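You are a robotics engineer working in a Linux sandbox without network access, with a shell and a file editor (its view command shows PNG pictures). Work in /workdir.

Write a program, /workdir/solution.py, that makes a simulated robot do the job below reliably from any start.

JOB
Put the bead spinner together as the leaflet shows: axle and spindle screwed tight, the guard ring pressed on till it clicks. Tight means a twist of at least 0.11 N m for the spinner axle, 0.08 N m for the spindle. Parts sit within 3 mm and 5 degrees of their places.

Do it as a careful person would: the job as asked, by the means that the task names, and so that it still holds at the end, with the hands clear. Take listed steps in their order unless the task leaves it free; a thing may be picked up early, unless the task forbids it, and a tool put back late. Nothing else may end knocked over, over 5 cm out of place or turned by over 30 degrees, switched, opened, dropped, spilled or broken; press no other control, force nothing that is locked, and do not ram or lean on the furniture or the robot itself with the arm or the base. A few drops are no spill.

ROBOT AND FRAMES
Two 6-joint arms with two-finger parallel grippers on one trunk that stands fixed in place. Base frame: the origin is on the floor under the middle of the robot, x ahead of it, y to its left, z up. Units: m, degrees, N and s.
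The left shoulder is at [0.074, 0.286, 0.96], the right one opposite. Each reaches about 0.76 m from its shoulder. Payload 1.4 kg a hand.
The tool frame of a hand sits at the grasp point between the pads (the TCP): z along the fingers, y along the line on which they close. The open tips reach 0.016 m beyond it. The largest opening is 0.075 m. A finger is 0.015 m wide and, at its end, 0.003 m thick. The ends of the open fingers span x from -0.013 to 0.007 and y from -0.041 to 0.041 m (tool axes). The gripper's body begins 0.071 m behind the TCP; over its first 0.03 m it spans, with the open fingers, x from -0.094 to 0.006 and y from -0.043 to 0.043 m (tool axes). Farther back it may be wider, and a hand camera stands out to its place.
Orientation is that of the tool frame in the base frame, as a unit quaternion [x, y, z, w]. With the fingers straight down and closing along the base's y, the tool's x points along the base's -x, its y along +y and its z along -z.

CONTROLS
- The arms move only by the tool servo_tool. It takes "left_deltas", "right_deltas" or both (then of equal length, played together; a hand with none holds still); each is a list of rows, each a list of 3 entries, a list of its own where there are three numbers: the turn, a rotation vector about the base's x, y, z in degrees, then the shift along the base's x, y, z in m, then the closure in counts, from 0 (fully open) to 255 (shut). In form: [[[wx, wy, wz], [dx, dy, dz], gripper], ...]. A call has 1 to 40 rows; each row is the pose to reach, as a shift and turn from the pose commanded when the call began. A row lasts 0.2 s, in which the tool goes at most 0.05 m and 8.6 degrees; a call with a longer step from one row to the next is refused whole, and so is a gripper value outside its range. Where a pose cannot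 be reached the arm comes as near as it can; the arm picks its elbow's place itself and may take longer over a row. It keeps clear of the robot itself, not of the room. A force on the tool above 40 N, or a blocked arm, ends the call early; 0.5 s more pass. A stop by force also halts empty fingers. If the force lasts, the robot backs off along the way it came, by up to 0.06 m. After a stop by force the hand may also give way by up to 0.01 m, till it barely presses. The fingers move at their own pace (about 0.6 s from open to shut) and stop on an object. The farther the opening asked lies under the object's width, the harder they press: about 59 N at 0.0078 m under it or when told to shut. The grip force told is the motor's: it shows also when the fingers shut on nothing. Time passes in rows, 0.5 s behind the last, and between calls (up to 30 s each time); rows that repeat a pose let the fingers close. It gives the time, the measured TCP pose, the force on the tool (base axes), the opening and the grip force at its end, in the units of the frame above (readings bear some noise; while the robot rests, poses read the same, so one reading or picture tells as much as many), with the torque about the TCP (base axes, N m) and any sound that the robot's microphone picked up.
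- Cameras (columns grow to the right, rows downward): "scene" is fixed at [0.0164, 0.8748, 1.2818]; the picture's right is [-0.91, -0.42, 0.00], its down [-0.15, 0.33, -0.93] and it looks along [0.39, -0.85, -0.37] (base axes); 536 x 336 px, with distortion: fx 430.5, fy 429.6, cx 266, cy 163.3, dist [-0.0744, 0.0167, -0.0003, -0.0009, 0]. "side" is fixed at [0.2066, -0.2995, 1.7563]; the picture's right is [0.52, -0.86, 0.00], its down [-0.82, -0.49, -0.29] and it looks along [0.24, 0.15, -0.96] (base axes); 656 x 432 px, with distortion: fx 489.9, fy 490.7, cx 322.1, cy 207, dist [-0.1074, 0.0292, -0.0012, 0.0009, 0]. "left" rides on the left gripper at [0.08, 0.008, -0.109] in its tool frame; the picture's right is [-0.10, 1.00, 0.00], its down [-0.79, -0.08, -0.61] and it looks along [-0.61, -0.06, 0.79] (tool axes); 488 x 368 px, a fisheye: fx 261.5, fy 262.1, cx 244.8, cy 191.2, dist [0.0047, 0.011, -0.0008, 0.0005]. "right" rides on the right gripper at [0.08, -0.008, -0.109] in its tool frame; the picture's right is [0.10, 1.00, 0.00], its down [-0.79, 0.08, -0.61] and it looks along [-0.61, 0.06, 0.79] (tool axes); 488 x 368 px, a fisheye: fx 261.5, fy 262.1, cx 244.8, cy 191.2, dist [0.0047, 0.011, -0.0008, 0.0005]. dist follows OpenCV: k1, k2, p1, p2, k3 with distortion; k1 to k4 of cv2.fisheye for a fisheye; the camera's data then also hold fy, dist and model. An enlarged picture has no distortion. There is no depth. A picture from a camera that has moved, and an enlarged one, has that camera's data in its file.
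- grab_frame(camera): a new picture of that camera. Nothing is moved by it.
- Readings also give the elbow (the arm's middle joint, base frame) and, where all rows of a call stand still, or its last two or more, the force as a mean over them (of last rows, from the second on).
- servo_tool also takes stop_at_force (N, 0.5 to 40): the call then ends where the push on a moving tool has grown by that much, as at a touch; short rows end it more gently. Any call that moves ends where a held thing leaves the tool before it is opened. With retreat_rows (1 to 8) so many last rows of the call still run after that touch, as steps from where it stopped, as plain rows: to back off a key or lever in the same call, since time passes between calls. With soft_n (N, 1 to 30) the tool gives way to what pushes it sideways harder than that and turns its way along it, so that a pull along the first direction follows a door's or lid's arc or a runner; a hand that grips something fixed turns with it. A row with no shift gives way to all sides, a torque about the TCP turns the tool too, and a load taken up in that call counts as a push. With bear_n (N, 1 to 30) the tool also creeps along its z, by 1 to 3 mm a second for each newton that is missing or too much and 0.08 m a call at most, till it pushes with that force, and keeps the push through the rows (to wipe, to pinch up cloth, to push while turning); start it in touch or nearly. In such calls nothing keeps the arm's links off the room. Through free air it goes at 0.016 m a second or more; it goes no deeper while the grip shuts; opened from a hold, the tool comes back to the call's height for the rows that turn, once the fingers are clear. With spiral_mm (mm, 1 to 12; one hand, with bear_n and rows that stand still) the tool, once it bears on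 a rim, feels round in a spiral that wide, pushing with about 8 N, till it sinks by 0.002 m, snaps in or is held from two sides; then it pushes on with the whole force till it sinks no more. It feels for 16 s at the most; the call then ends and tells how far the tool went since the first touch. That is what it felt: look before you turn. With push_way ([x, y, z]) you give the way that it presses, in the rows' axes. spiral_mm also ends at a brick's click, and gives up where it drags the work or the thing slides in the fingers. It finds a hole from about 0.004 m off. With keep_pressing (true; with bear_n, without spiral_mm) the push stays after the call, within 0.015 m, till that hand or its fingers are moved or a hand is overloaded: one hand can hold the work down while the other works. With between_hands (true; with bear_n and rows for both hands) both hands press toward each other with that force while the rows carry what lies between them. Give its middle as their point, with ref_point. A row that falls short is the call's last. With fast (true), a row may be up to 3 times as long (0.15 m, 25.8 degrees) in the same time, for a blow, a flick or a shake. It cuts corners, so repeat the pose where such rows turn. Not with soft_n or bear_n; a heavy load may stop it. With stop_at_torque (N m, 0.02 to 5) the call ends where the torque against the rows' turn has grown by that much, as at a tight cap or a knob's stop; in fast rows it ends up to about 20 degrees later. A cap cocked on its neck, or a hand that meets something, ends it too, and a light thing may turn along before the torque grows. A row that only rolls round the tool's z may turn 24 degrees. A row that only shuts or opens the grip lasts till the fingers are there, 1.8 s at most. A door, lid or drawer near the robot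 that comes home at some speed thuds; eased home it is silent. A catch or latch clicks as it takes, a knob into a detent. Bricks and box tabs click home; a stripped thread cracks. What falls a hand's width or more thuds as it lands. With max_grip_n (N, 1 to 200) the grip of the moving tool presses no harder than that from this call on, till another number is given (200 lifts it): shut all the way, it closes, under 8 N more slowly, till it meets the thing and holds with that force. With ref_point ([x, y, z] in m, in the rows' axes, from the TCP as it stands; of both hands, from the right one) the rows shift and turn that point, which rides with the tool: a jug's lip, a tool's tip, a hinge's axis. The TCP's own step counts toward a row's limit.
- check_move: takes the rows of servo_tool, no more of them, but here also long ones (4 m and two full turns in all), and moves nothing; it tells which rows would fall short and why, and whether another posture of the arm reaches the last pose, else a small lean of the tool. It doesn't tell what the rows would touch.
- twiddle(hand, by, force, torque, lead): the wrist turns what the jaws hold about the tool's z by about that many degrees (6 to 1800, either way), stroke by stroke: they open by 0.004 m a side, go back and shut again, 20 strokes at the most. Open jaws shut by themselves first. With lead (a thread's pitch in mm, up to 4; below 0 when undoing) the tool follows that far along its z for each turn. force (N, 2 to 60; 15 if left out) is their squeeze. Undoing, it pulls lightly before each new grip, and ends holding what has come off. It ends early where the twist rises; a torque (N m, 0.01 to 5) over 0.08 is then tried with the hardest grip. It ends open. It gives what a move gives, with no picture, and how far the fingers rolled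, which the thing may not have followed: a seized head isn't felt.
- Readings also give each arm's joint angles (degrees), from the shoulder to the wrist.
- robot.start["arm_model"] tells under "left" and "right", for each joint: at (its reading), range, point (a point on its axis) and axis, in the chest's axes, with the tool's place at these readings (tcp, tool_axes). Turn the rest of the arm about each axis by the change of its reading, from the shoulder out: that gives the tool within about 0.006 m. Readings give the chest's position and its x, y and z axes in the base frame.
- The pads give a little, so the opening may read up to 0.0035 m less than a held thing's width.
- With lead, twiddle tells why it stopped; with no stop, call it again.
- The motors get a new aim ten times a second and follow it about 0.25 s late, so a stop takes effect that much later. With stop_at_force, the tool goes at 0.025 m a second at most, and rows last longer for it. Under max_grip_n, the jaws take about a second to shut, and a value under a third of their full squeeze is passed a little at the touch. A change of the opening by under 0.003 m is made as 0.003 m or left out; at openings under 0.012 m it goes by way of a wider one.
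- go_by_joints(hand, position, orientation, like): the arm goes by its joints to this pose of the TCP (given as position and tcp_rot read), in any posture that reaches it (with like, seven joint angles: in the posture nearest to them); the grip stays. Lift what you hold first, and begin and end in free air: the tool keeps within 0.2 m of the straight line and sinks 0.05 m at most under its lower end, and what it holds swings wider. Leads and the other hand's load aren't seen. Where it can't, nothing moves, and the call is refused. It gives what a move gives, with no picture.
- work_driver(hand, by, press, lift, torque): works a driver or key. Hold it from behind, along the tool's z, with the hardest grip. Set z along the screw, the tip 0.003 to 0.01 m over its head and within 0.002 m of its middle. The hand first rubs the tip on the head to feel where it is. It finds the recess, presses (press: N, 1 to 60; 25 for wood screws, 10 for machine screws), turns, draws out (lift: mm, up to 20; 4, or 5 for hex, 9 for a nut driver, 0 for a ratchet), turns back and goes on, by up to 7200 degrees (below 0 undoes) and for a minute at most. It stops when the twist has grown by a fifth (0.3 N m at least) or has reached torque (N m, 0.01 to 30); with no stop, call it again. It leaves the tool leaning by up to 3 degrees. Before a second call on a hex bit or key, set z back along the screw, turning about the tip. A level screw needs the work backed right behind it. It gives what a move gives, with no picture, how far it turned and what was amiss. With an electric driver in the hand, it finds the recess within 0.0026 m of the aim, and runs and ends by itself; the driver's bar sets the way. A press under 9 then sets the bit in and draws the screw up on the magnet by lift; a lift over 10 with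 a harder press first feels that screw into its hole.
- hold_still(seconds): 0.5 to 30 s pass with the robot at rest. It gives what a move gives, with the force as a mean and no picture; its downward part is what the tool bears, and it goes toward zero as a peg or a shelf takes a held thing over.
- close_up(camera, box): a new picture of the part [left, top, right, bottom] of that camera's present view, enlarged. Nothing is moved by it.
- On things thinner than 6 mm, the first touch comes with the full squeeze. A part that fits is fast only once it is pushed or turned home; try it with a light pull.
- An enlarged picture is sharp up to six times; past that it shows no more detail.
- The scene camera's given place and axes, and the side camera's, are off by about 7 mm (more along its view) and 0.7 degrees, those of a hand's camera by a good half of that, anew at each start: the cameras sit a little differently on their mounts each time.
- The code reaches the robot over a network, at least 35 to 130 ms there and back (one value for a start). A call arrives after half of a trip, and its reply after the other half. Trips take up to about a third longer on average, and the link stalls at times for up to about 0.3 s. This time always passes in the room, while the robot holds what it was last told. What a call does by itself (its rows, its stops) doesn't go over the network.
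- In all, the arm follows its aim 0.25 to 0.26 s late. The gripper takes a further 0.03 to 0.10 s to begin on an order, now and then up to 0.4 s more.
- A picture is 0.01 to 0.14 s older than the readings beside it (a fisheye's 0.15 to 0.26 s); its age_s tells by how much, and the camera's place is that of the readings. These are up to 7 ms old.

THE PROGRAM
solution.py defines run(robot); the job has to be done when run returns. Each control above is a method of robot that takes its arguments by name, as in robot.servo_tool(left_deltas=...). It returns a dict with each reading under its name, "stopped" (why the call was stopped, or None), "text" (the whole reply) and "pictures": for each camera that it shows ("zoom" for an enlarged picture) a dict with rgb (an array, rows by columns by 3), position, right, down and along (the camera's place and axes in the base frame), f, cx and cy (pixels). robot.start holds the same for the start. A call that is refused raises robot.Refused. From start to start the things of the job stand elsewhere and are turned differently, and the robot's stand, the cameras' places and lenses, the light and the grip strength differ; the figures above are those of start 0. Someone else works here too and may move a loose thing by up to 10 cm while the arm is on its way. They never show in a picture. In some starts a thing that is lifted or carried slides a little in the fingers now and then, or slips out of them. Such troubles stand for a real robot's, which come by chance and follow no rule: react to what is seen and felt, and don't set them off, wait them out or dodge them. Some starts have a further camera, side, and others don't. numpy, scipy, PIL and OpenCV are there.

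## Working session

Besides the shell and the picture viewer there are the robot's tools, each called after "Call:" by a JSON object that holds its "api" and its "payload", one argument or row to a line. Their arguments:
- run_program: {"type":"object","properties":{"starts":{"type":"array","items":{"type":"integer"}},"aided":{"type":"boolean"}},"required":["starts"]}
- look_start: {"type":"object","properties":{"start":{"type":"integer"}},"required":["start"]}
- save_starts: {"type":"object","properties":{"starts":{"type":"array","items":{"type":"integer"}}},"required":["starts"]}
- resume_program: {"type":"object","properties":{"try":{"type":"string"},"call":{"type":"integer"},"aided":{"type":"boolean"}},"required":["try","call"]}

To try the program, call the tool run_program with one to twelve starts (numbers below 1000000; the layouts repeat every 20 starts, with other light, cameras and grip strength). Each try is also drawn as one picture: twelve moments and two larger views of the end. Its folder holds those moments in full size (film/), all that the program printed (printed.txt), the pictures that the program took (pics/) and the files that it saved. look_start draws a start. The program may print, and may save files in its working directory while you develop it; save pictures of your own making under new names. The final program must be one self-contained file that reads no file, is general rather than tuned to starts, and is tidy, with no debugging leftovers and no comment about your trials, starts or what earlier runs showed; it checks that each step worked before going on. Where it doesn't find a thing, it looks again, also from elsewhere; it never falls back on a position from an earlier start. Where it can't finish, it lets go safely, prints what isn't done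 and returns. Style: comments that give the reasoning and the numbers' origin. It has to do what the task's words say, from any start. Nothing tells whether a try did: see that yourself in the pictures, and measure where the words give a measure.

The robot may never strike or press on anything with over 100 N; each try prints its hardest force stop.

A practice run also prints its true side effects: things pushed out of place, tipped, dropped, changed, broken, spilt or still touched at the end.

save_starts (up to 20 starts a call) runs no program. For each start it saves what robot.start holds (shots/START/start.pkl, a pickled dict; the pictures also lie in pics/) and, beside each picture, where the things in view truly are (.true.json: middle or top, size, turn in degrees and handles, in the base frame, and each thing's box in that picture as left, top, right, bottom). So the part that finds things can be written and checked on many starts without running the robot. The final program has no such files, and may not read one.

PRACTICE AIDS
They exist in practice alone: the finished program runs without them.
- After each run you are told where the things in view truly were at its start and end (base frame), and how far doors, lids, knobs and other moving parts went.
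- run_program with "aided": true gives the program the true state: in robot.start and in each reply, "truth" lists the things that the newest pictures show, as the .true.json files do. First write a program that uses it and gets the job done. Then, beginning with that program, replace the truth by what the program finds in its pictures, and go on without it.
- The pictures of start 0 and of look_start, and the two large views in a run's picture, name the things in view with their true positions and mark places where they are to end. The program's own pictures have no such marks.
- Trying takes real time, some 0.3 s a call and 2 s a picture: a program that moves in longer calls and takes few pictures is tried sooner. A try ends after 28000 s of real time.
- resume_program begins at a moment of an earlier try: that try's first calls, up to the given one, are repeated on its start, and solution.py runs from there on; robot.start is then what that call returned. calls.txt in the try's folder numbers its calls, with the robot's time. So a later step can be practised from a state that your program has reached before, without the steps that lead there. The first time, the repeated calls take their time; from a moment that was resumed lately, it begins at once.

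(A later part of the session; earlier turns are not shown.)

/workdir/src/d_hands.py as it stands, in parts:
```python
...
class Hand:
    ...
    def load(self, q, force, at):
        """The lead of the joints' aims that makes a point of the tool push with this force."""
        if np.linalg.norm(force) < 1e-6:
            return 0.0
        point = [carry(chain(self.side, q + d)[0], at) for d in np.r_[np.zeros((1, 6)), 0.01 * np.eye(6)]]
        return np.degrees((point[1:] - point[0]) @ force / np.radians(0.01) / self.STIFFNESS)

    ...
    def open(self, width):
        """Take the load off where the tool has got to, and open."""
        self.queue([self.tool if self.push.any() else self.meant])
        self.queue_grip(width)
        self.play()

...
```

```bash
cd /workdir; for i in 14 15 16 17 18 19; do echo "#### x$i"; cat dev/x$i.py; done
```

```text
#### x14
def run(robot):
    robot,cal,L,R,k=undump('ring',robot);h=L;LEAN=25;Q=pose(k['Q'][:3,3]);B=k['B']
    hd=arm_dir('left',B[:3,3]);pt=np.array([.007,0,.0153])
    def at(up): r=leaning(hd,LEAN);return pose(Q[:3,3]+(.024+up)*Z-r@pt,r)
    h.open(.074);h.settle(at(.02));f=zoomfit(h,RING,Q,spread([.002,.002,.002],[1,1,.01]),[(BOWL,B)],tag='on');Q=pose(f.pose[:3,3]*[.5,.5,1]+B[:3,3]*[.5,.5,0])
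    h.settle(at(.003));dump('prepress',robot,cal,[L,R],B=B,Q=Q)
    for F in(2,5,8,12,16,20,25,30,34):
        h.follow([at(0)]*2,push=-F*Z,at=pt);d=carry(h.tool,pt)-Q[:3,3];s=sounds(h);f=h.force;v=h.picture(Q[:3,3],.08);t=robot.truth['guard ring'][0]
        print(F,mm(d),mm(difference(at(0),h.tool))[3:],f,s,t['centre'],t['tilt'],t['foot_top_z'])
        if s: break
    keep(v.lens['rgb'])
    h.follow([at(0)]*2,push=0*Z,at=pt);h.go(at(.04));f=zoomfit(h,RING,Q,spread([.002,.002,.004],[2,2,.01]),[(BOWL,B)],tag='on');tell(robot,'guard ring','spinner bowl','spinner foot')
    dump('pressed',robot,cal,[L,R],B=B,Q=f.pose)
#### x15
def run(robot):
    robot,cal,L,R,k=undump('pressed',robot);B=k['B'];Q=pose(k['Q'][:3,3]);park(L);h=R
    c=np.array(robot.truth['spindle'][0]['centre']);PHI=72
    def grasp(P): return P@pose([0,0,.050],leaning(0,PHI))@pose([0,0,-.0115])
    P=lying(SPINDLE,c,122,7);T=grasp(P);print('room',joint_room('right',T))
    h.swing_to(raised(T,.12));h.open(.035)
    for up,sh in((.06,.008),(.025,.003)):
        h.settle(raised(grasp(P),up));f=zoomfit(h,SPINDLE,P,spread([sh,sh,.0015],[1,1,sh*1e3]),tag='spindle');P=relie(SPINDLE,f.pose)
    T=grasp(P);h.settle(T,.0015,.006);print(mm(difference(T,h.tool)),'low',mm(carry(h.tool,[[-.006,0,.016],[-.097,0,-.048]])[:,2]))
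    G=inv(h.tool)@P
    h.shut(30);said(h,'shut');h.go(raised(h.tool,.16));said(h,'up')
    hd=arm_dir('right',B[:3,3])+20;top=.059
    def place(d): return placing(G,hd,PHI,B[:3,3]+top*Z+d)
    print('room',joint_room('right',place(0*Z)));h.swing_to(place(.07*Z));Q=raised(B,.028)
    for up in(.05,.012):
        h.settle(place(up*Z))
        f=zoomfit(h,SPINDLE,h.tool@G,spread(.002,3),tag='held');G=inv(h.tool)@f.pose
        f=zoomfit(h,RING,Q,spread(.003,[.7,.7,.01]),[(SPINDLE,h.tool@G),(BOWL,B)],tag='ring');Q=pose(f.pose[:3,3]);B=raised(Q,-.028)
        tell(robot,'spindle','spinner bowl');print('est',mm(carry(h.tool@G,SPINDLE.middle)),'tilt',angle((h.tool@G)[:3,2],Z),mm(B[:3,3]))
    h.settle(place(.004*Z));v=h.picture(B[:3,3]+top*Z,.03);keep(v.lens['rgb'])
    dump('shover',robot,cal,[L,R],G=G,B=B,hd=hd)
    out=rot(Z,hd)@X;side=np.cross(Z,out);tip=G[:3,3]
    for i,o in enumerate((0,2,-2)):
        d=o*MM*out
        h.settle(place(d+.002*Z),.0007);a=carry(h.tool,tip)-B[:3,3]-top*Z
        h.follow([place(d)]*4,push=-2*Z,at=tip);b=carry(h.tool,tip)-B[:3,3]-top*Z
        v=h.picture(B[:3,3]+top*Z,.03);keep(v.lens['rgb'],str(o));print(o,'hover',mm([a@out,a@side,a[2]]),'down',mm([b@out,b@side,b[2]]),h.force,sounds(h));tell(robot,'spindle','spinner bowl')
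        dump('speck%d'%i,robot,cal,[L,R],G=G,B=B,hd=hd)
        if b[2]<-.0025: break
        h.go(place(d+.003*Z))
#### x16
def run(robot):
    robot,cal,L,R,k=undump('speck0',robot);B=k['B']
    R.follow([R.tool]*3,push=np.zeros(3));R.open(.035);R.go(raised(R.tool,.05));a=arm_dir('right',B[:3,3]);LEAN=35;S=raised(B,.054)
    def at(hd,h): 
        r=leaning(hd,LEAN);return pose(S[:3,3]+h*Z-r@[0,0,.008],r)
    print([round(joint_room('right',at(a+d,.055))) for d in range(-90,91,15)])
    R.swing_to(at(a+50,.095));f=zoomfit(R,SPINDLE,S,spread([.003,.003,.002],[2,2,.01]),[(RING,raised(B,.028))],tag='on');tell(robot,'spindle','spinner bowl','guard ring');S=pose(f.pose[:3,3])
    R.settle(at(a+50,.055));dump('sgrip',robot,cal,[L,R],B=B,S=S)
    for i,F in enumerate((2,2,6,12,20,3)):
        R.shut(40);c=S[:3,3];tq=[]
        R.follow([R.meant],push=-F*Z,at=np.array([0,0,.008]))
        for j in range(2):
            R.follow(arc(R.meant,c,-50),push=-F*Z,at=np.array([0,0,.008]));lag=difference(R.tool,R.meant);tq.append((round(float(lag[5]),1),R.reply['right_wrist_torque'][2]))
        print(i,F,tq,mm(lag[:3]),R.force,R.opening,sounds(R))
        R.follow([R.meant],push=np.zeros(3));R.open(.03)
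        R.follow(arc(R.meant,c,wrap(a+50-bearing_of(R.meant[:3,2])),turn_step=7))
        v=R.picture();print('    ',*[(robot.truth[n][0]['yaw'],robot.truth[n][0]['tilt'],robot.truth[n][0]['foot_top_z']) for n in('spindle','spinner bowl','guard ring')],robot.truth['spinner foot'][0]['centre'])
        R.go(at(a+50,.055))
    keep(v.lens['rgb'])
#### x17
def run(robot):
    robot,cal,L,R,k=undump('sgrip',robot);B=k['B'];S=k['S'];a=arm_dir('right',B[:3,3]);LEAN=35;t0=time.time()
    def at(hd,h): 
        r=leaning(hd,LEAN);return pose(S[:3,3]+h*Z-r@[0,0,.008],r)
    pt=np.array([0,0,.008])
    for i in range(19):
        R.shut(40);c=S[:3,3];F=8
        R.follow([R.meant]*4+arc(R.meant,c,-120),push=-F*Z,at=pt);lag=difference(R.tool,R.meant);tq=R.reply['right_wrist_torque'][2]
        R.follow([R.meant],push=np.zeros(3));R.open(.03)
        R.follow(arc(R.meant,c,wrap(a+60-bearing_of(R.meant[:3,2])),turn_step=7))
        v=R.picture(S[:3,3]+.03*Z,.06);f=Fit(v,SPINDLE,S,spread([.002,.002,.002],[1,1,.01]),[(RING,raised(B,.028))]);S=pose(f.pose[:3,3])
        print(i,mm(lag),tq,*[(robot.truth[n][0]['yaw'],robot.truth[n][0]['foot_top_z'][0]) for n in('spindle','spinner bowl')],robot.truth['spinner foot'][0]['centre'][:2],mm(S[:3,3]),round(f.support,2))
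        R.go(at(a+60,.055))
    keep(overlay([f]));print(time.time()-t0);dump('seated',robot,cal,[L,R],B=B,S=S)
#### x18
def check(h,poses):
    now=chain(h.side,h.aim)[0];rows=[[difference(now,p)[3:].tolist(),difference(now,p)[:3].tolist(),h.closure] for p in poses]
    return h.robot.check_move(**{h.side+'_deltas':rows})['text'][:200]
def run(robot):
    robot,cal,L,R,k=undump('seated',robot);B=k['B'];S=k['S'];a=arm_dir('right',B[:3,3]);pt=np.array([0,0,.008])
    def at(hd,h,lean=35): 
        r=leaning(hd,lean);return pose(S[:3,3]+h*Z-r@pt,r)
    R.open(.045);Q=raised(B,.028);tip=np.array([.007,0,.0153]);HD=-75
    def hold(up,out=0,hd=HD): 
        r=leaning(hd,72);return pose(Q[:3,3]+(.011+up)*Z-(.0475+out)*rot(Z,hd)@X-r@tip,r)
    L.shut(20);print('room',joint_room('left',hold(0)),joint_room('left',hold(.08,.06)));L.swing_to(hold(.08,.06))
    for hd in(-90,-75,-50,-30,-10): print(hd,check(L,straight(L.meant,hold(0,0,hd),.01,8)))
    for up,out in((.03,.02),(.01,.003)):
        L.settle(hold(up,out));f=zoomfit(L,RING,Q,spread(.003,[.7,.7,.01]),[(SPINDLE,S)],tag='ring');Q=pose(f.pose[:3,3])
    L.settle(hold(.003));L.follow([hold(0)]*3,push=-10*Z,at=tip);said(L,'held');print(mm(difference(hold(0),L.tool)));v=L.picture(carry(L.tool,tip),.04);keep(v.lens['rgb']);tell(robot,'spindle','guard ring')
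    print('R',check(R,arc(R.meant,S[:3,3],-110)))
    g=turned(S,rot(rot(Z,HD)@Y,-5),B[:3,3]+.015*Z);f=zoomfit(R,SPINDLE,g,spread(.003,[3,3,.01]),[(RING,Q)],tag='tilted');St=f.pose;ax=St[:3,2];print('tilt',angle(ax,Z))
    T=turned(shifted(at(a+60,.055),St[:3,3]-S[:3,3]),swing(Z,ax),St[:3,3]);R.settle(T);R.shut(60);R.follow([R.meant],push=-6*Z,at=pt);dump('holding',robot,cal,[L,R],B=B,St=St,Q=Q)
    L0=carry(L.tool,tip);tang=rot(Z,HD)@Y
    for j in range(12):
        R.follow([turned(R.meant,rot(ax,-d),St[:3,3]) for d in(2.5,5)],push=-6*Z,at=pt);L.take(R.reply);lag=difference(R.tool,R.meant)
        v=L.picture(carry(L.tool,tip),.04);w=wrench(L,carry(L.tool,tip))
        print(j,mm(lag)[3:],R.reply['right_wrist_torque'][2],'H moved',mm([(carry(L.tool,tip)-L0)@tang]),'Ft %.2f'%(w[:3]@tang),'read %.1f'%(L.force@tang),[robot.truth[n][0]['yaw'] for n in('spindle','spinner bowl','guard ring')],robot.truth['spinner foot'][0]['centre'][:2],*sounds(R))
    keep(v.lens['rgb'])
#### x19
def check(h,poses):
    now=chain(h.side,h.aim)[0];rows=[[difference(now,p)[3:].tolist(),difference(now,p)[:3].tolist(),h.closure] for p in poses]
    return h.robot.check_move(**{h.side+'_deltas':rows})['text'][:200]
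def run(robot):
    robot,cal,L,R,k=undump('seated',robot);B=k['B'];S=k['S'];a=arm_dir('right',B[:3,3]);pt=np.array([0,0,.008])
    def at(hd,h,lean=62): 
        r=leaning(hd,lean);return pose(S[:3,3]+h*Z-r@pt,r)
    R.open(.04);R.go(at(75,.052));Q=raised(B,.028);tip=np.array([.007,0,.0153]);HD=-45
    def hold(up,out=0,hd=HD): 
        r=leaning(hd,55);return pose(Q[:3,3]+(.0165+up)*Z+rot(Z,hd)@[.004-out,.0375,0]-r@tip,r)
    L.open(.018);print('room',joint_room('left',hold(0)),joint_room('left',hold(.08,.06)));L.swing_to(hold(.07,.08))
    for hd in(-90,-45,-20,0): print(hd,check(L,straight(L.meant,hold(0,0,hd),.01,8)))
    for up,out in((.04,.02),(.014,0)):
        L.settle(hold(up,out));f=zoomfit(L,RING,Q,spread(.003,[.7,.7,.01]),[(SPINDLE,S)],tag='ring');Q=pose(f.pose[:3,3])
    L.settle(hold(0),step=.005);L.shut(30);said(L,'held');print(mm(difference(hold(0),L.tool)));v=L.picture(carry(L.tool,tip),.06);keep(v.lens['rgb']);tell(robot,'spindle','guard ring')
    print('R',check(R,arc(R.meant,S[:3,3],-110)));L0=carry(L.tool,tip);tang=rot(Z,HD)@X;Q0=Q
    dump('pinched',robot,cal,[L,R],B=B,S=S,Q=Q)
    for hgt,n,d in((.052,10,4),(.012,12,3)):
        R.open(.04);print(check(R,straight(R.meant,at(75,hgt),.01,8)));R.settle(at(75,hgt));R.shut(60);R.follow([R.meant],push=-2*Z,at=pt);print('grip',hgt,R.opening,R.reply['right_wrist_torque'][2])
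        for j in range(n):
            R.follow([turned(R.meant,rot(Z,-e),S[:3,3]) for e in(d/2,d)],push=-2*Z,at=pt,rest=2);L.take(R.reply);lag=difference(R.tool,R.meant);tq=[R.reply['right_wrist_torque'][2]]
            for _ in range(2): tq.append(robot.hold_still(seconds=.5)['right_wrist_torque'][2])
            v=L.picture(S[:3,3],.08)
            print(j,mm(lag),tq,'H',mm([(carry(L.tool,tip)-L0)@tang]),'%.1f'%(L.force@tang),[robot.truth[n][0]['yaw'] for n in('spindle','spinner bowl')],robot.truth['spindle'][0]['tilt'],robot.truth['spinner foot'][0]['centre'][:2],*sounds(R))
        R.follow([R.tool],push=0*Z,at=pt);keep(v.lens['rgb'])
```

```bash
cd /workdir; for i in 5 6 7; do echo "#### x$i"; cat dev/x$i.py; done; cat mont.py; tail -30 runs/032_start10/replies.txt | cut -c1-400; python - <<'E'
import json
for t in json.load(open('/workdir/shots/0/pics/000_side.true.json'))['things']:
    if 'needle' in t['name'] or 'peg' in t['name']: print(t)
E
```

```text
#### x5
def run(robot):
    robot=Spy(robot);cal=Calibration();R=Hand(robot,'right',cal);L=Hand(robot,'left',cal)
    park(L);calib(robot,[R],cal);R.shut(40);out=[]
    for hd,ln in((0,35),(60,35),(-50,45)):
        c=carry(cal.foot,INSERT);r=leaning(arm_dir('right',c)+hd,ln);T0=pose(c+.002*Z-r@[0.007,0,.016],r)
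        R.swing_to(raised(T0,.05));R.settle(raised(T0,.004));q0=R.read.copy();cur=np.eye(4);A0=chain('right',q0)[0];A=A0
        v=R.picture();f=Fit(v,FOOT,cal.foot,cal.foot_spread(R));cal.observe(R,f)
        for dz,w in((-.005,0),(-.01,0),(-.015,0),(-.02,0),(-.026,0),(-.026,2),(-.026,-2),(-.02,0),(-.01,0),(0,0)):
            B=moved(A0,np.r_[0,0,dz,w*r[:,2]]);d=difference(A,B);A=B
            R.take(robot.servo_tool(right_deltas=[[(d[3:]*s).tolist(),(d[:3]*s).tolist(),255] for s in(.33,.67,1,1,1,1)]))
            out.append((hd,joints_for('right',B),R.read.copy(),np.r_[R.force,R.reply['right_wrist_torque']]))
            s=''
            if dz in(-.015,-.026) and w==0:
                v=R.picture();f=Fit(v,FOOT,cal.foot,spread(.004,2));s=mm(difference(cal.foot,f.pose))
            print(hd,dz,w,mm(difference(A0,chain('right',R.read)[0])),R.force,s)
        R.go(raised(T0,.05))
    pickle.dump(out,open('k.pkl','wb'))
#### x6
def run(robot):
    robot=Spy(robot);cal=Calibration();R=Hand(robot,'right',cal);L=Hand(robot,'left',cal)
    park(L);calib(robot,[R],cal)
    c=np.array(robot.truth['spinner axle'][0]['centre']);PHI=67
    def grasp(P): return P@pose([0,0,.040],leaning(0,PHI))@pose([0,0,-.009])
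    P=lying(AXLE,c,-30);T=grasp(P);print('room',joint_room('right',T))
    R.swing_to(raised(T,.09));R.open(.035)
    for up,sh in((.06,.008),(.025,.003)):
        R.settle(raised(grasp(P),up));v=R.picture(carry(P,AXLE.middle),.045)
        f=Fit(v,AXLE,P,spread([sh,sh,.0015],[1,1,sh*1e3]));print('axle',mm(difference(P,f.pose)),f.support);P=relie(AXLE,f.pose);keep(overlay([f]))
    T=grasp(P);R.go(T,.006);said(R,'down');print(mm(difference(T,R.tool)))
    G=inv(R.tool)@P
    R.shut(30);said(R,'shut');R.go(raised(R.tool,.10));said(R,'up')
    hole=carry(cal.foot,INSERT);hd=arm_dir('right',hole)+20
    def place(up): 
        r=leaning(hd,PHI);a=r@G[:3,2];r=swing(a,Z)@r;return pose(hole+up*Z-r@G[:3,3],r)
    print('room',joint_room('right',place(0)));R.swing_to(place(.07))
    for up in(.03,.01):
        R.settle(place(up));v=R.picture(carry(R.tool@G,AXLE.middle),.045)
        f=Fit(v,AXLE,R.tool@G,spread(.002,3));G2=inv(R.tool)@f.pose;print('in hand',mm(difference(G,G2)),f.support);G=G2;keep(overlay([f]))
        f=look_foot(R,covers=[(AXLE,R.tool@G)]);keep(overlay([f]));hole=carry(cal.foot,INSERT)
        tell(robot,'spinner axle','spinner foot');print('est axle',mm(carry(R.tool@G,AXLE.middle)),'tilt',angle((R.tool@G)[:3,2],Z),'foot',cal.state[24:])
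    R.settle(place(.005));said(R,'hover');R.picture();tell(robot,'spinner axle')
    dump('hover',robot,cal,[L,R],G=G)
    r=R.tool[:3,:3];tip=G[:3,3];out=rot(Z,hd)@X;side=np.cross(Z,out)
    def place(d): return pose(hole+d-r@tip,r)
    for i,o in enumerate((2,0,-1,-2,-3,-2,-1)):
        d=o*MM*out
        R.settle(place(d+.002*Z),.0007);a=carry(R.tool,tip)-hole
        R.follow([place(d)]*4,push=-2*Z,at=tip);b=carry(R.tool,tip)-hole
        v=R.picture(hole+.01*Z,.03);keep(v.lens['rgb'],str(o));print(o,'hover',mm([a@out,a@side,a[2]]),'down',mm([b@out,b@side,b[2]]),R.force,R.reply['text'].count('sound'),robot.seen['spinner axle'][0]['centre'],robot.seen['spinner axle'][0]['foot_top_z'])
        dump('peck%d'%i,robot,cal,[L,R],G=G)
        R.go(place(d+.003*Z))
#### x7
def run(robot):
    robot,cal,L,R,k=undump('peck1',robot)
    R.follow([R.tool]*3,push=np.zeros(3));R.open(.03);R.go(raised(R.tool,.05));cal.foot_may_have_moved(.003,2)
    hole=carry(cal.foot,INSERT);a=arm_dir('right',hole);LEAN=35
    def at(hd,h): 
        r=leaning(hd,LEAN);return pose(carry(cal.foot,INSERT)+h*Z-r@[0,0,.009],r)
    R.swing_to(at(a+50,.075));f=look_foot(R);tell(robot,'spinner axle','spinner foot');print([round(joint_room('right',at(a+d,.03))) for d in range(-90,91,15)])
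    R.settle(at(a+50,.033));look_foot(R)
    for i in range(14):
        R.shut(40);c=carry(cal.foot,INSERT);tq=[]
        for j in range(4):
            R.follow(arc(R.meant,c,-25),push=-3*Z,at=np.array([0,0,.009]));lag=difference(R.tool,R.meant);tq.append((round(float(lag[5]),1),R.reply['right_wrist_torque'][2]))
            if lag[5]<-2.5: break
        print(i,tq,mm(lag[:3]),R.force,R.opening,[l for l in R.reply['text'].split('\n') if 'sound' in l or 'heard' in l])
        R.follow([R.tool]*3,push=np.zeros(3));R.open(.025)
        R.follow(arc(R.meant,c,wrap(a+50-bearing_of(R.meant[:3,2])),turn_step=7));cal.foot_may_have_moved(.001,1)
        v=R.picture();f=Fit(v,FOOT,cal.foot,cal.foot_spread(R));cal.observe(R,f);t=robot.truth['spinner axle'][0];u=robot.truth['spinner foot'][0];print('    ',t['centre'],t['yaw'],t['tilt'],t['foot_top_z'],u['centre'],u['yaw'],round(f.support,2))
        R.go(at(a+50,.033));dump('s%d'%i,robot,cal,[L,R])
    keep(overlay([f]))
import sys
from PIL import Image, ImageDraw
def mont(files,out,cols=2,scale=1.0,label=True):
    ims=[Image.open(f).convert('RGB') if isinstance(f,str) else Image.fromarray(f) for f in files]
    ims=[i.resize((int(i.width*scale),int(i.height*scale)),Image.LANCZOS) for i in ims]
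    w=max(i.width for i in ims);h=max(i.height for i in ims)
    rows=(len(ims)+cols-1)//cols
    M=Image.new('RGB',(w*cols,h*rows))
    d=ImageDraw.Draw(M)
    for k,i in enumerate(ims):
        M.paste(i,((k%cols)*w,(k//cols)*h))
        if label: d.text(((k%cols)*w+3,(k//cols)*h+3),files[k][-32:] if isinstance(files[k],str) else str(k),fill=(255,255,0))
    M.save(out)
if __name__=='__main__':
    mont(sys.argv[4:],sys.argv[1],int(sys.argv[2]),float(sys.argv[3]))
right_wrist_torque: [0.18, -0.18, 0.27]
right_gripper_width: 0.023
right_grip_force: 49.6
right_joint angles: [23.8, 23.1, 0.0, 138.2, -42.8, 74.8, -6.8]
right_elbow: [0.1729, -0.25, 1.203]
chest position: [0.0001, 0.0001, 0.96]
chest axes: [[1.0, 0.0, 0.0], [0.0, 1.0, -0.0001], [0.0, 0.0001, 1.0]]
--- close_up {'camera': 'left', 'box': [30, 19, 316, 306]}
1.12 times; it has an f, cx and cy of its own
--- servo_tool {'right_deltas': (2, array([ 0.6, -3. ,  1.4]), array([ 7.3,  3. , 11. ]), 255)}
t: 1133.4
left_position: [0.478, -0.0604, 0.8426]
left_tcp_rot: [0.321, 0.82, -0.199, 0.431]
left_wrist_force: [-0.2, 1.9, 1.6]
left_wrist_torque: [-0.06, 0.03, -0.28]
left_gripper_width: 0.0034
left_grip_force: 32.0
left_joint angles: [39.0, 37.3, 0.0, 105.3, -19.1, 83.9, -0.5]
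left_elbow: [0.2, 0.187, 1.1701]
right_position: [0.4532, -0.0864, 0.84]
right_tcp_rot: [-0.29, 0.803, 0.187, 0.486]
right_wrist_force: [3.3, 1.5, -0.7]
right_wrist_torque: [0.17, -0.14, 0.13]
right_gripper_width: 0.023
right_grip_force: 49.6
right_joint angles: [23.5, 23.0, 0.0, 138.2, -42.9, 74.6, -6.9]
right_elbow: [0.173, -0.2509, 1.2031]
right joints allow a turn about the tool's z of: [120.0, -110.0]
chest position: [0.0001, -0.0, 0.96]
chest axes: [[1.0, 0.0, 0.0], [0.0, 1.0, 0.0], [0.0, 0.0, 1.0]]
{'name': 'beading needle', 'centre': [0.569, -0.257, 0.796], 'size': [0.012, 0.026, 0.103], 'yaw': 105.0, 'tilt': 0, 'foot_top_z': [0.744, 0.847], 'box': [389, 177, 398, 193]}
```

```bash
cd /workdir; for r in 018 019 020 021 022; do echo "## $r"; head -c 300 runs/${r}_start10/printed.txt; echo; done; grep -l "^25 \[" runs/*/printed.txt
```

```text
## 018
0 [(-0.6, -0.02), (-1.0, 0.11), (-1.2, 0.15), (-1.0, 0.09), (-0.9, 0.18)] [ 1.92 -0.29  0.98] [-0.8 -1.8  4.7] 0.0065 49.9 []
     [0.459, -0.079, 0.779] -142.0 0 [0.752, 0.807] [0.455, -0.102, 0.75] -99.0 0.86
1 [(-0.7, 0.09), (-1.7, 0.14)] [ 0.56 -0.73  0.9 ] [0.8 0.  2.3] 0.0065 50.2 []
     [0.4
## 019
 foot right gap [-0.49  2.71  0.54  0.24  0.48  0.3 ] sup 0.84/155 left [ 0.02  0.03  0.06 -0.08  0.27  0.03] sd [0.07 0.25 0.13 0.08 0.21 0.08]
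 t 387.1 p [455.17 -87.66 778.93] F [-0.8  1.   0.2] Tq [-0.01, -0.04, 0.03] w 0.0247 g 49.7  
0 [ 2.14  2.55  5.17  0.99  0.02 -0.67] [-0.88 -0.11 -9.86 -
## 020

## 021
bearing room 19.468321798860103
   bearing [-3.28 -4.19 -2.21 -0.25  0.36 -0.  ] sup 0.68/398 sd [0.22 0.03 0.21 0.23 0.19 0.01]
   bearing [-0.08 -1.06  0.01 -0.23  0.31 -0.  ] sup 0.73/470 sd [0.2  0.02 0.14 0.16 0.14 0.01]
   down [ 0.46  1.47 18.11  0.02 -0.22  0.04]
   shut t 395.9 p [ 296.47 -
## 022
-0.08693183822677103 0.8 0 -27.958319399663004 36 right hand would fall short: row 28, 29, 30, 31, 32, 33, 34, 35, 36 (row 28: the arm would meet the robot's body; short by 0.009 m and 0.0 degrees; no clear posture reaches the last pose from here) ['stopped', 'text', 'right hand would fall short', '
runs/019_start10/printed.txthead: cannot open 'runs/020_start10/printed.txt' for reading: No such file or directory
```

```bash
cd /workdir; cut -c1-150 runs/019_start10/printed.txt | head -22; echo; cut -c1-130 runs/032_start10/printed.txt | sed -n 9,24p; cat runs/021_start10/printed.txt | cut -c1-110 | head -8
```

```text
 foot right gap [-0.49  2.71  0.54  0.24  0.48  0.3 ] sup 0.84/155 left [ 0.02  0.03  0.06 -0.08  0.27  0.03] sd [0.07 0.25 0.13 0.08 0.21 0.08]
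 t 387.1 p [455.17 -87.66 778.93] F [-0.8  1.   0.2] Tq [-0.01, -0.04, 0.03] w 0.0247 g 49.7  
0 [ 2.14  2.55  5.17  0.99  0.02 -0.67] [-0.88 -0.11 -9.86 -0.08] 0.18 -143.0 -100.0 [0.457, -0.102]
1 [ 1.98  2.56  5.22  1.01 -0.34 -0.88] [-5.46 -1.63 -9.77 -0.4 ] 0.17 -143.0 -100.0 [0.457, -0.102]
2 [ 2.3   1.11  5.34  0.99 -0.04 -0.76] [-1.89 -1.06 -9.74 -0.11] 0.25 -143.0 -100.0 [0.457, -0.102]
3 [ 2.69  1.85  5.76  1.13 -0.18 -0.94] [-1.71 -0.88 -9.69 -0.12] 0.3 -143.0 -100.0 [0.457, -0.102]
4 [ 2.57  1.98  5.62  1.06 -0.04 -1.74] [-1.58 -0.06 -9.49 -0.21] 0.4 -143.0 -100.0 [0.457, -0.102]
5 [ 2.67  2.22  5.75  1.17 -0.25 -2.26] [-3.49 -0.68 -9.7  -0.34] 0.47 -143.0 -100.0 [0.456, -0.102]
6 [ 3.07  2.06  5.91  0.93 -0.35 -2.61] [-3.52  0.02 -9.4  -0.4 ] 0.48 -143.0 -100.0 [0.456, -0.102]
7 [ 3.9   2.46  5.89  1.18 -0.59 -1.97] [-2.83 -0.46 -9.9  -0.28] 0.44 -143.0 -100.0 [0.456, -0.102]
8 [ 4.24  2.82  5.91  1.12 -0.88 -1.95] [ -3.63  -0.66 -10.08  -0.29] 0.39 -143.0 -100.0 [0.456, -0.102]
9 [ 4.79  2.99  6.13  1.08 -0.9  -1.91] [ -1.65   0.36 -10.1   -0.25] 0.36 -143.0 -100.0 [0.456, -0.102]
10 [ 5.35  3.17  5.83  1.16 -1.1  -1.76] [ -1.26   0.22 -10.31  -0.2 ] 0.3 -143.0 -100.0 [0.456, -0.102]
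11 [ 5.82  3.26  5.65  0.98 -0.99 -1.43] [  0.19   0.75 -10.62  -0.15] 0.32 -143.0 -100.0 [0.456, -0.102]
12 [ 6.1   3.24  5.94  1.05 -1.05 -1.41] [  0.44   0.9  -10.53  -0.16] 0.23 -143.0 -100.0 [0.456, -0.102]
13 [ 6.48  3.6   6.06  1.1  -1.39 -1.96] [ -1.04   0.68 -10.75  -0.24] 0.34 -143.0 -100.0 [0.456, -0.102]
14 [ 6.77  3.27  5.96  1.2  -1.49 -2.46] [ -1.14   0.8  -10.91  -0.28] 0.43 -143.0 -100.0 [0.456, -0.102]
15 [ 7.17  3.34  5.95  1.42 -1.69 -2.94] [ -1.48   0.89 -11.09  -0.33] 0.46 -143.0 -100.0 [0.456, -0.102]
16 [ 7.99  3.52  5.85  1.22 -1.76 -2.56] [ -0.06   1.24 -11.22  -0.29] 0.42 -143.0 -100.0 [0.456, -0.102]
17 [ 8.11  3.37  5.77  1.11 -2.08 -2.81] [ -0.59   1.41 -11.52  -0.33] 0.41 -143.0 -100.0 [0.456, -0.102]
18 [ 8.83  3.04  6.24  0.93 -2.34 -2.1 ] [ -1.08   0.5  -11.54  -0.2 ] 0.31 -143.0 -100.0 [0.456, -0.102]
19 [ 8.08  3.09  5.53  0.86 -2.38 -1.86] [ -1.35   0.18 -11.84  -0.16] 0.31 -143.0 -100.0 [0.456, -0.102]

[-0.71 -0.4  -0.54  0.32 -0.04 -0.32]
   T spindle [0.466, -0.082, 0.858] yaw 101.0 tilt 4 [0.821, 0.895] 
   T guard ring [0.463, -0.082, 0.814] yaw 139.0 tilt 4 [0.797, 0.832] 
R right hand would fall short: row 19, 20, 21, 22, 23, 24 (row 19: the arm would meet the other arm; short by 0.0 m and 5.0 degree
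every row is in reach
grip 0.052 0.0117 0.02
0 [-2.68  1.48  1.12  0.26 -0.33  0.43] [0.09, 0.05, 0.06] H [0.3] -3.4 [98.0, -64.0] 1 [0.458, -0.105]
1 [-2.25  1.78  0.9  -0.08 -0.21  0.48] [0.05, 0.07, 0.07] H [0.24] -3.2 [95.0, -64.0] 1 [0.458, -0.105]
2 [-2.32  1.85  0.89 -0.02 -0.16  0.05] [0.08, 0.1, 0.08] H [0.24] -3.0 [91.0, -64.0] 1 [0.458, -0.105]
3 [-2.22  1.71  1.06  0.02 -0.15  0.18] [0.15, 0.11, 0.13] H [0.17] -3.5 [87.0, -64.0] 1 [0.458, -0.105]
4 [-2.16  1.22  1.04  0.25 -0.21  0.02] [0.14, 0.19, 0.2] H [0.09] -2.0 [84.0, -64.0] 1 [0.458, -0.105]
5 [-2.49  1.42  1.01  0.11 -0.05 -0.1 ] [0.14, 0.12, 0.14] H [0.02] -3.8 [80.0, -64.0] 1 [0.458, -0.105]
6 [-2.15  1.09  0.98  0.36  0.24 -0.47] [0.19, 0.21, 0.19] H [0.09] -2.1 [77.0, -65.0] 1 [0.458, -0.105]
7 [-2.08  0.77  0.94  0.35  0.46 -0.66] [0.23, 0.21, 0.23] H [0.09] -2.3 [75.0, -67.0] 1 [0.458, -0.105]
8 [-1.75  0.38  0.98  0.67  0.48 -1.06] [0.27, 0.23, 0.23] H [-0.12] -1.8 [73.0, -70.0] 1 [0.458, -0.105]
9 [-0.98  0.23  0.81  0.65  0.59 -0.95] [0.27, 0.21, 0.22] H [0.02] -1.8 [69.0, -73.0] 1 [0.458, -0.105]
bearing room 19.468321798860103
   bearing [-3.28 -4.19 -2.21 -0.25  0.36 -0.  ] sup 0.68/398 sd [0.22 0.03 0.21 0.23 0.19 0.01]
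   bearing [-0.08 -1.06  0.01 -0.23  0.31 -0.  ] sup 0.73/470 sd [0.2  0.02 0.14 0.16 0.14 0.01]
   down [ 0.46  1.47 18.11  0.02 -0.22  0.04]
   shut t 395.9 p [ 296.47 -279.59  793.61] F [-0.8  0.3  0.7] Tq [0.0, 0.0, -0.06] w 0.0009 g 0.0  
   up t 396.7 p [ 296.47 -279.59  793.61] F [-0.2  0.7  0.2] Tq [-0.04, -0.01, -0.03] w 0.0009 g 0.0  right ha
 foot right gap [ 1.08  0.77 -1.06  0.56  0.1   0.07] sup 0.85/129 left [ 0.14 -0.08 -0.15  0.3   0.07  0.15] 
   held [-2.02  0.25 -3.2  -0.11  2.02  0.01] sup 0.05/477 sd [0.84 0.5  0.71 1.13 0.66 2.  ]
```

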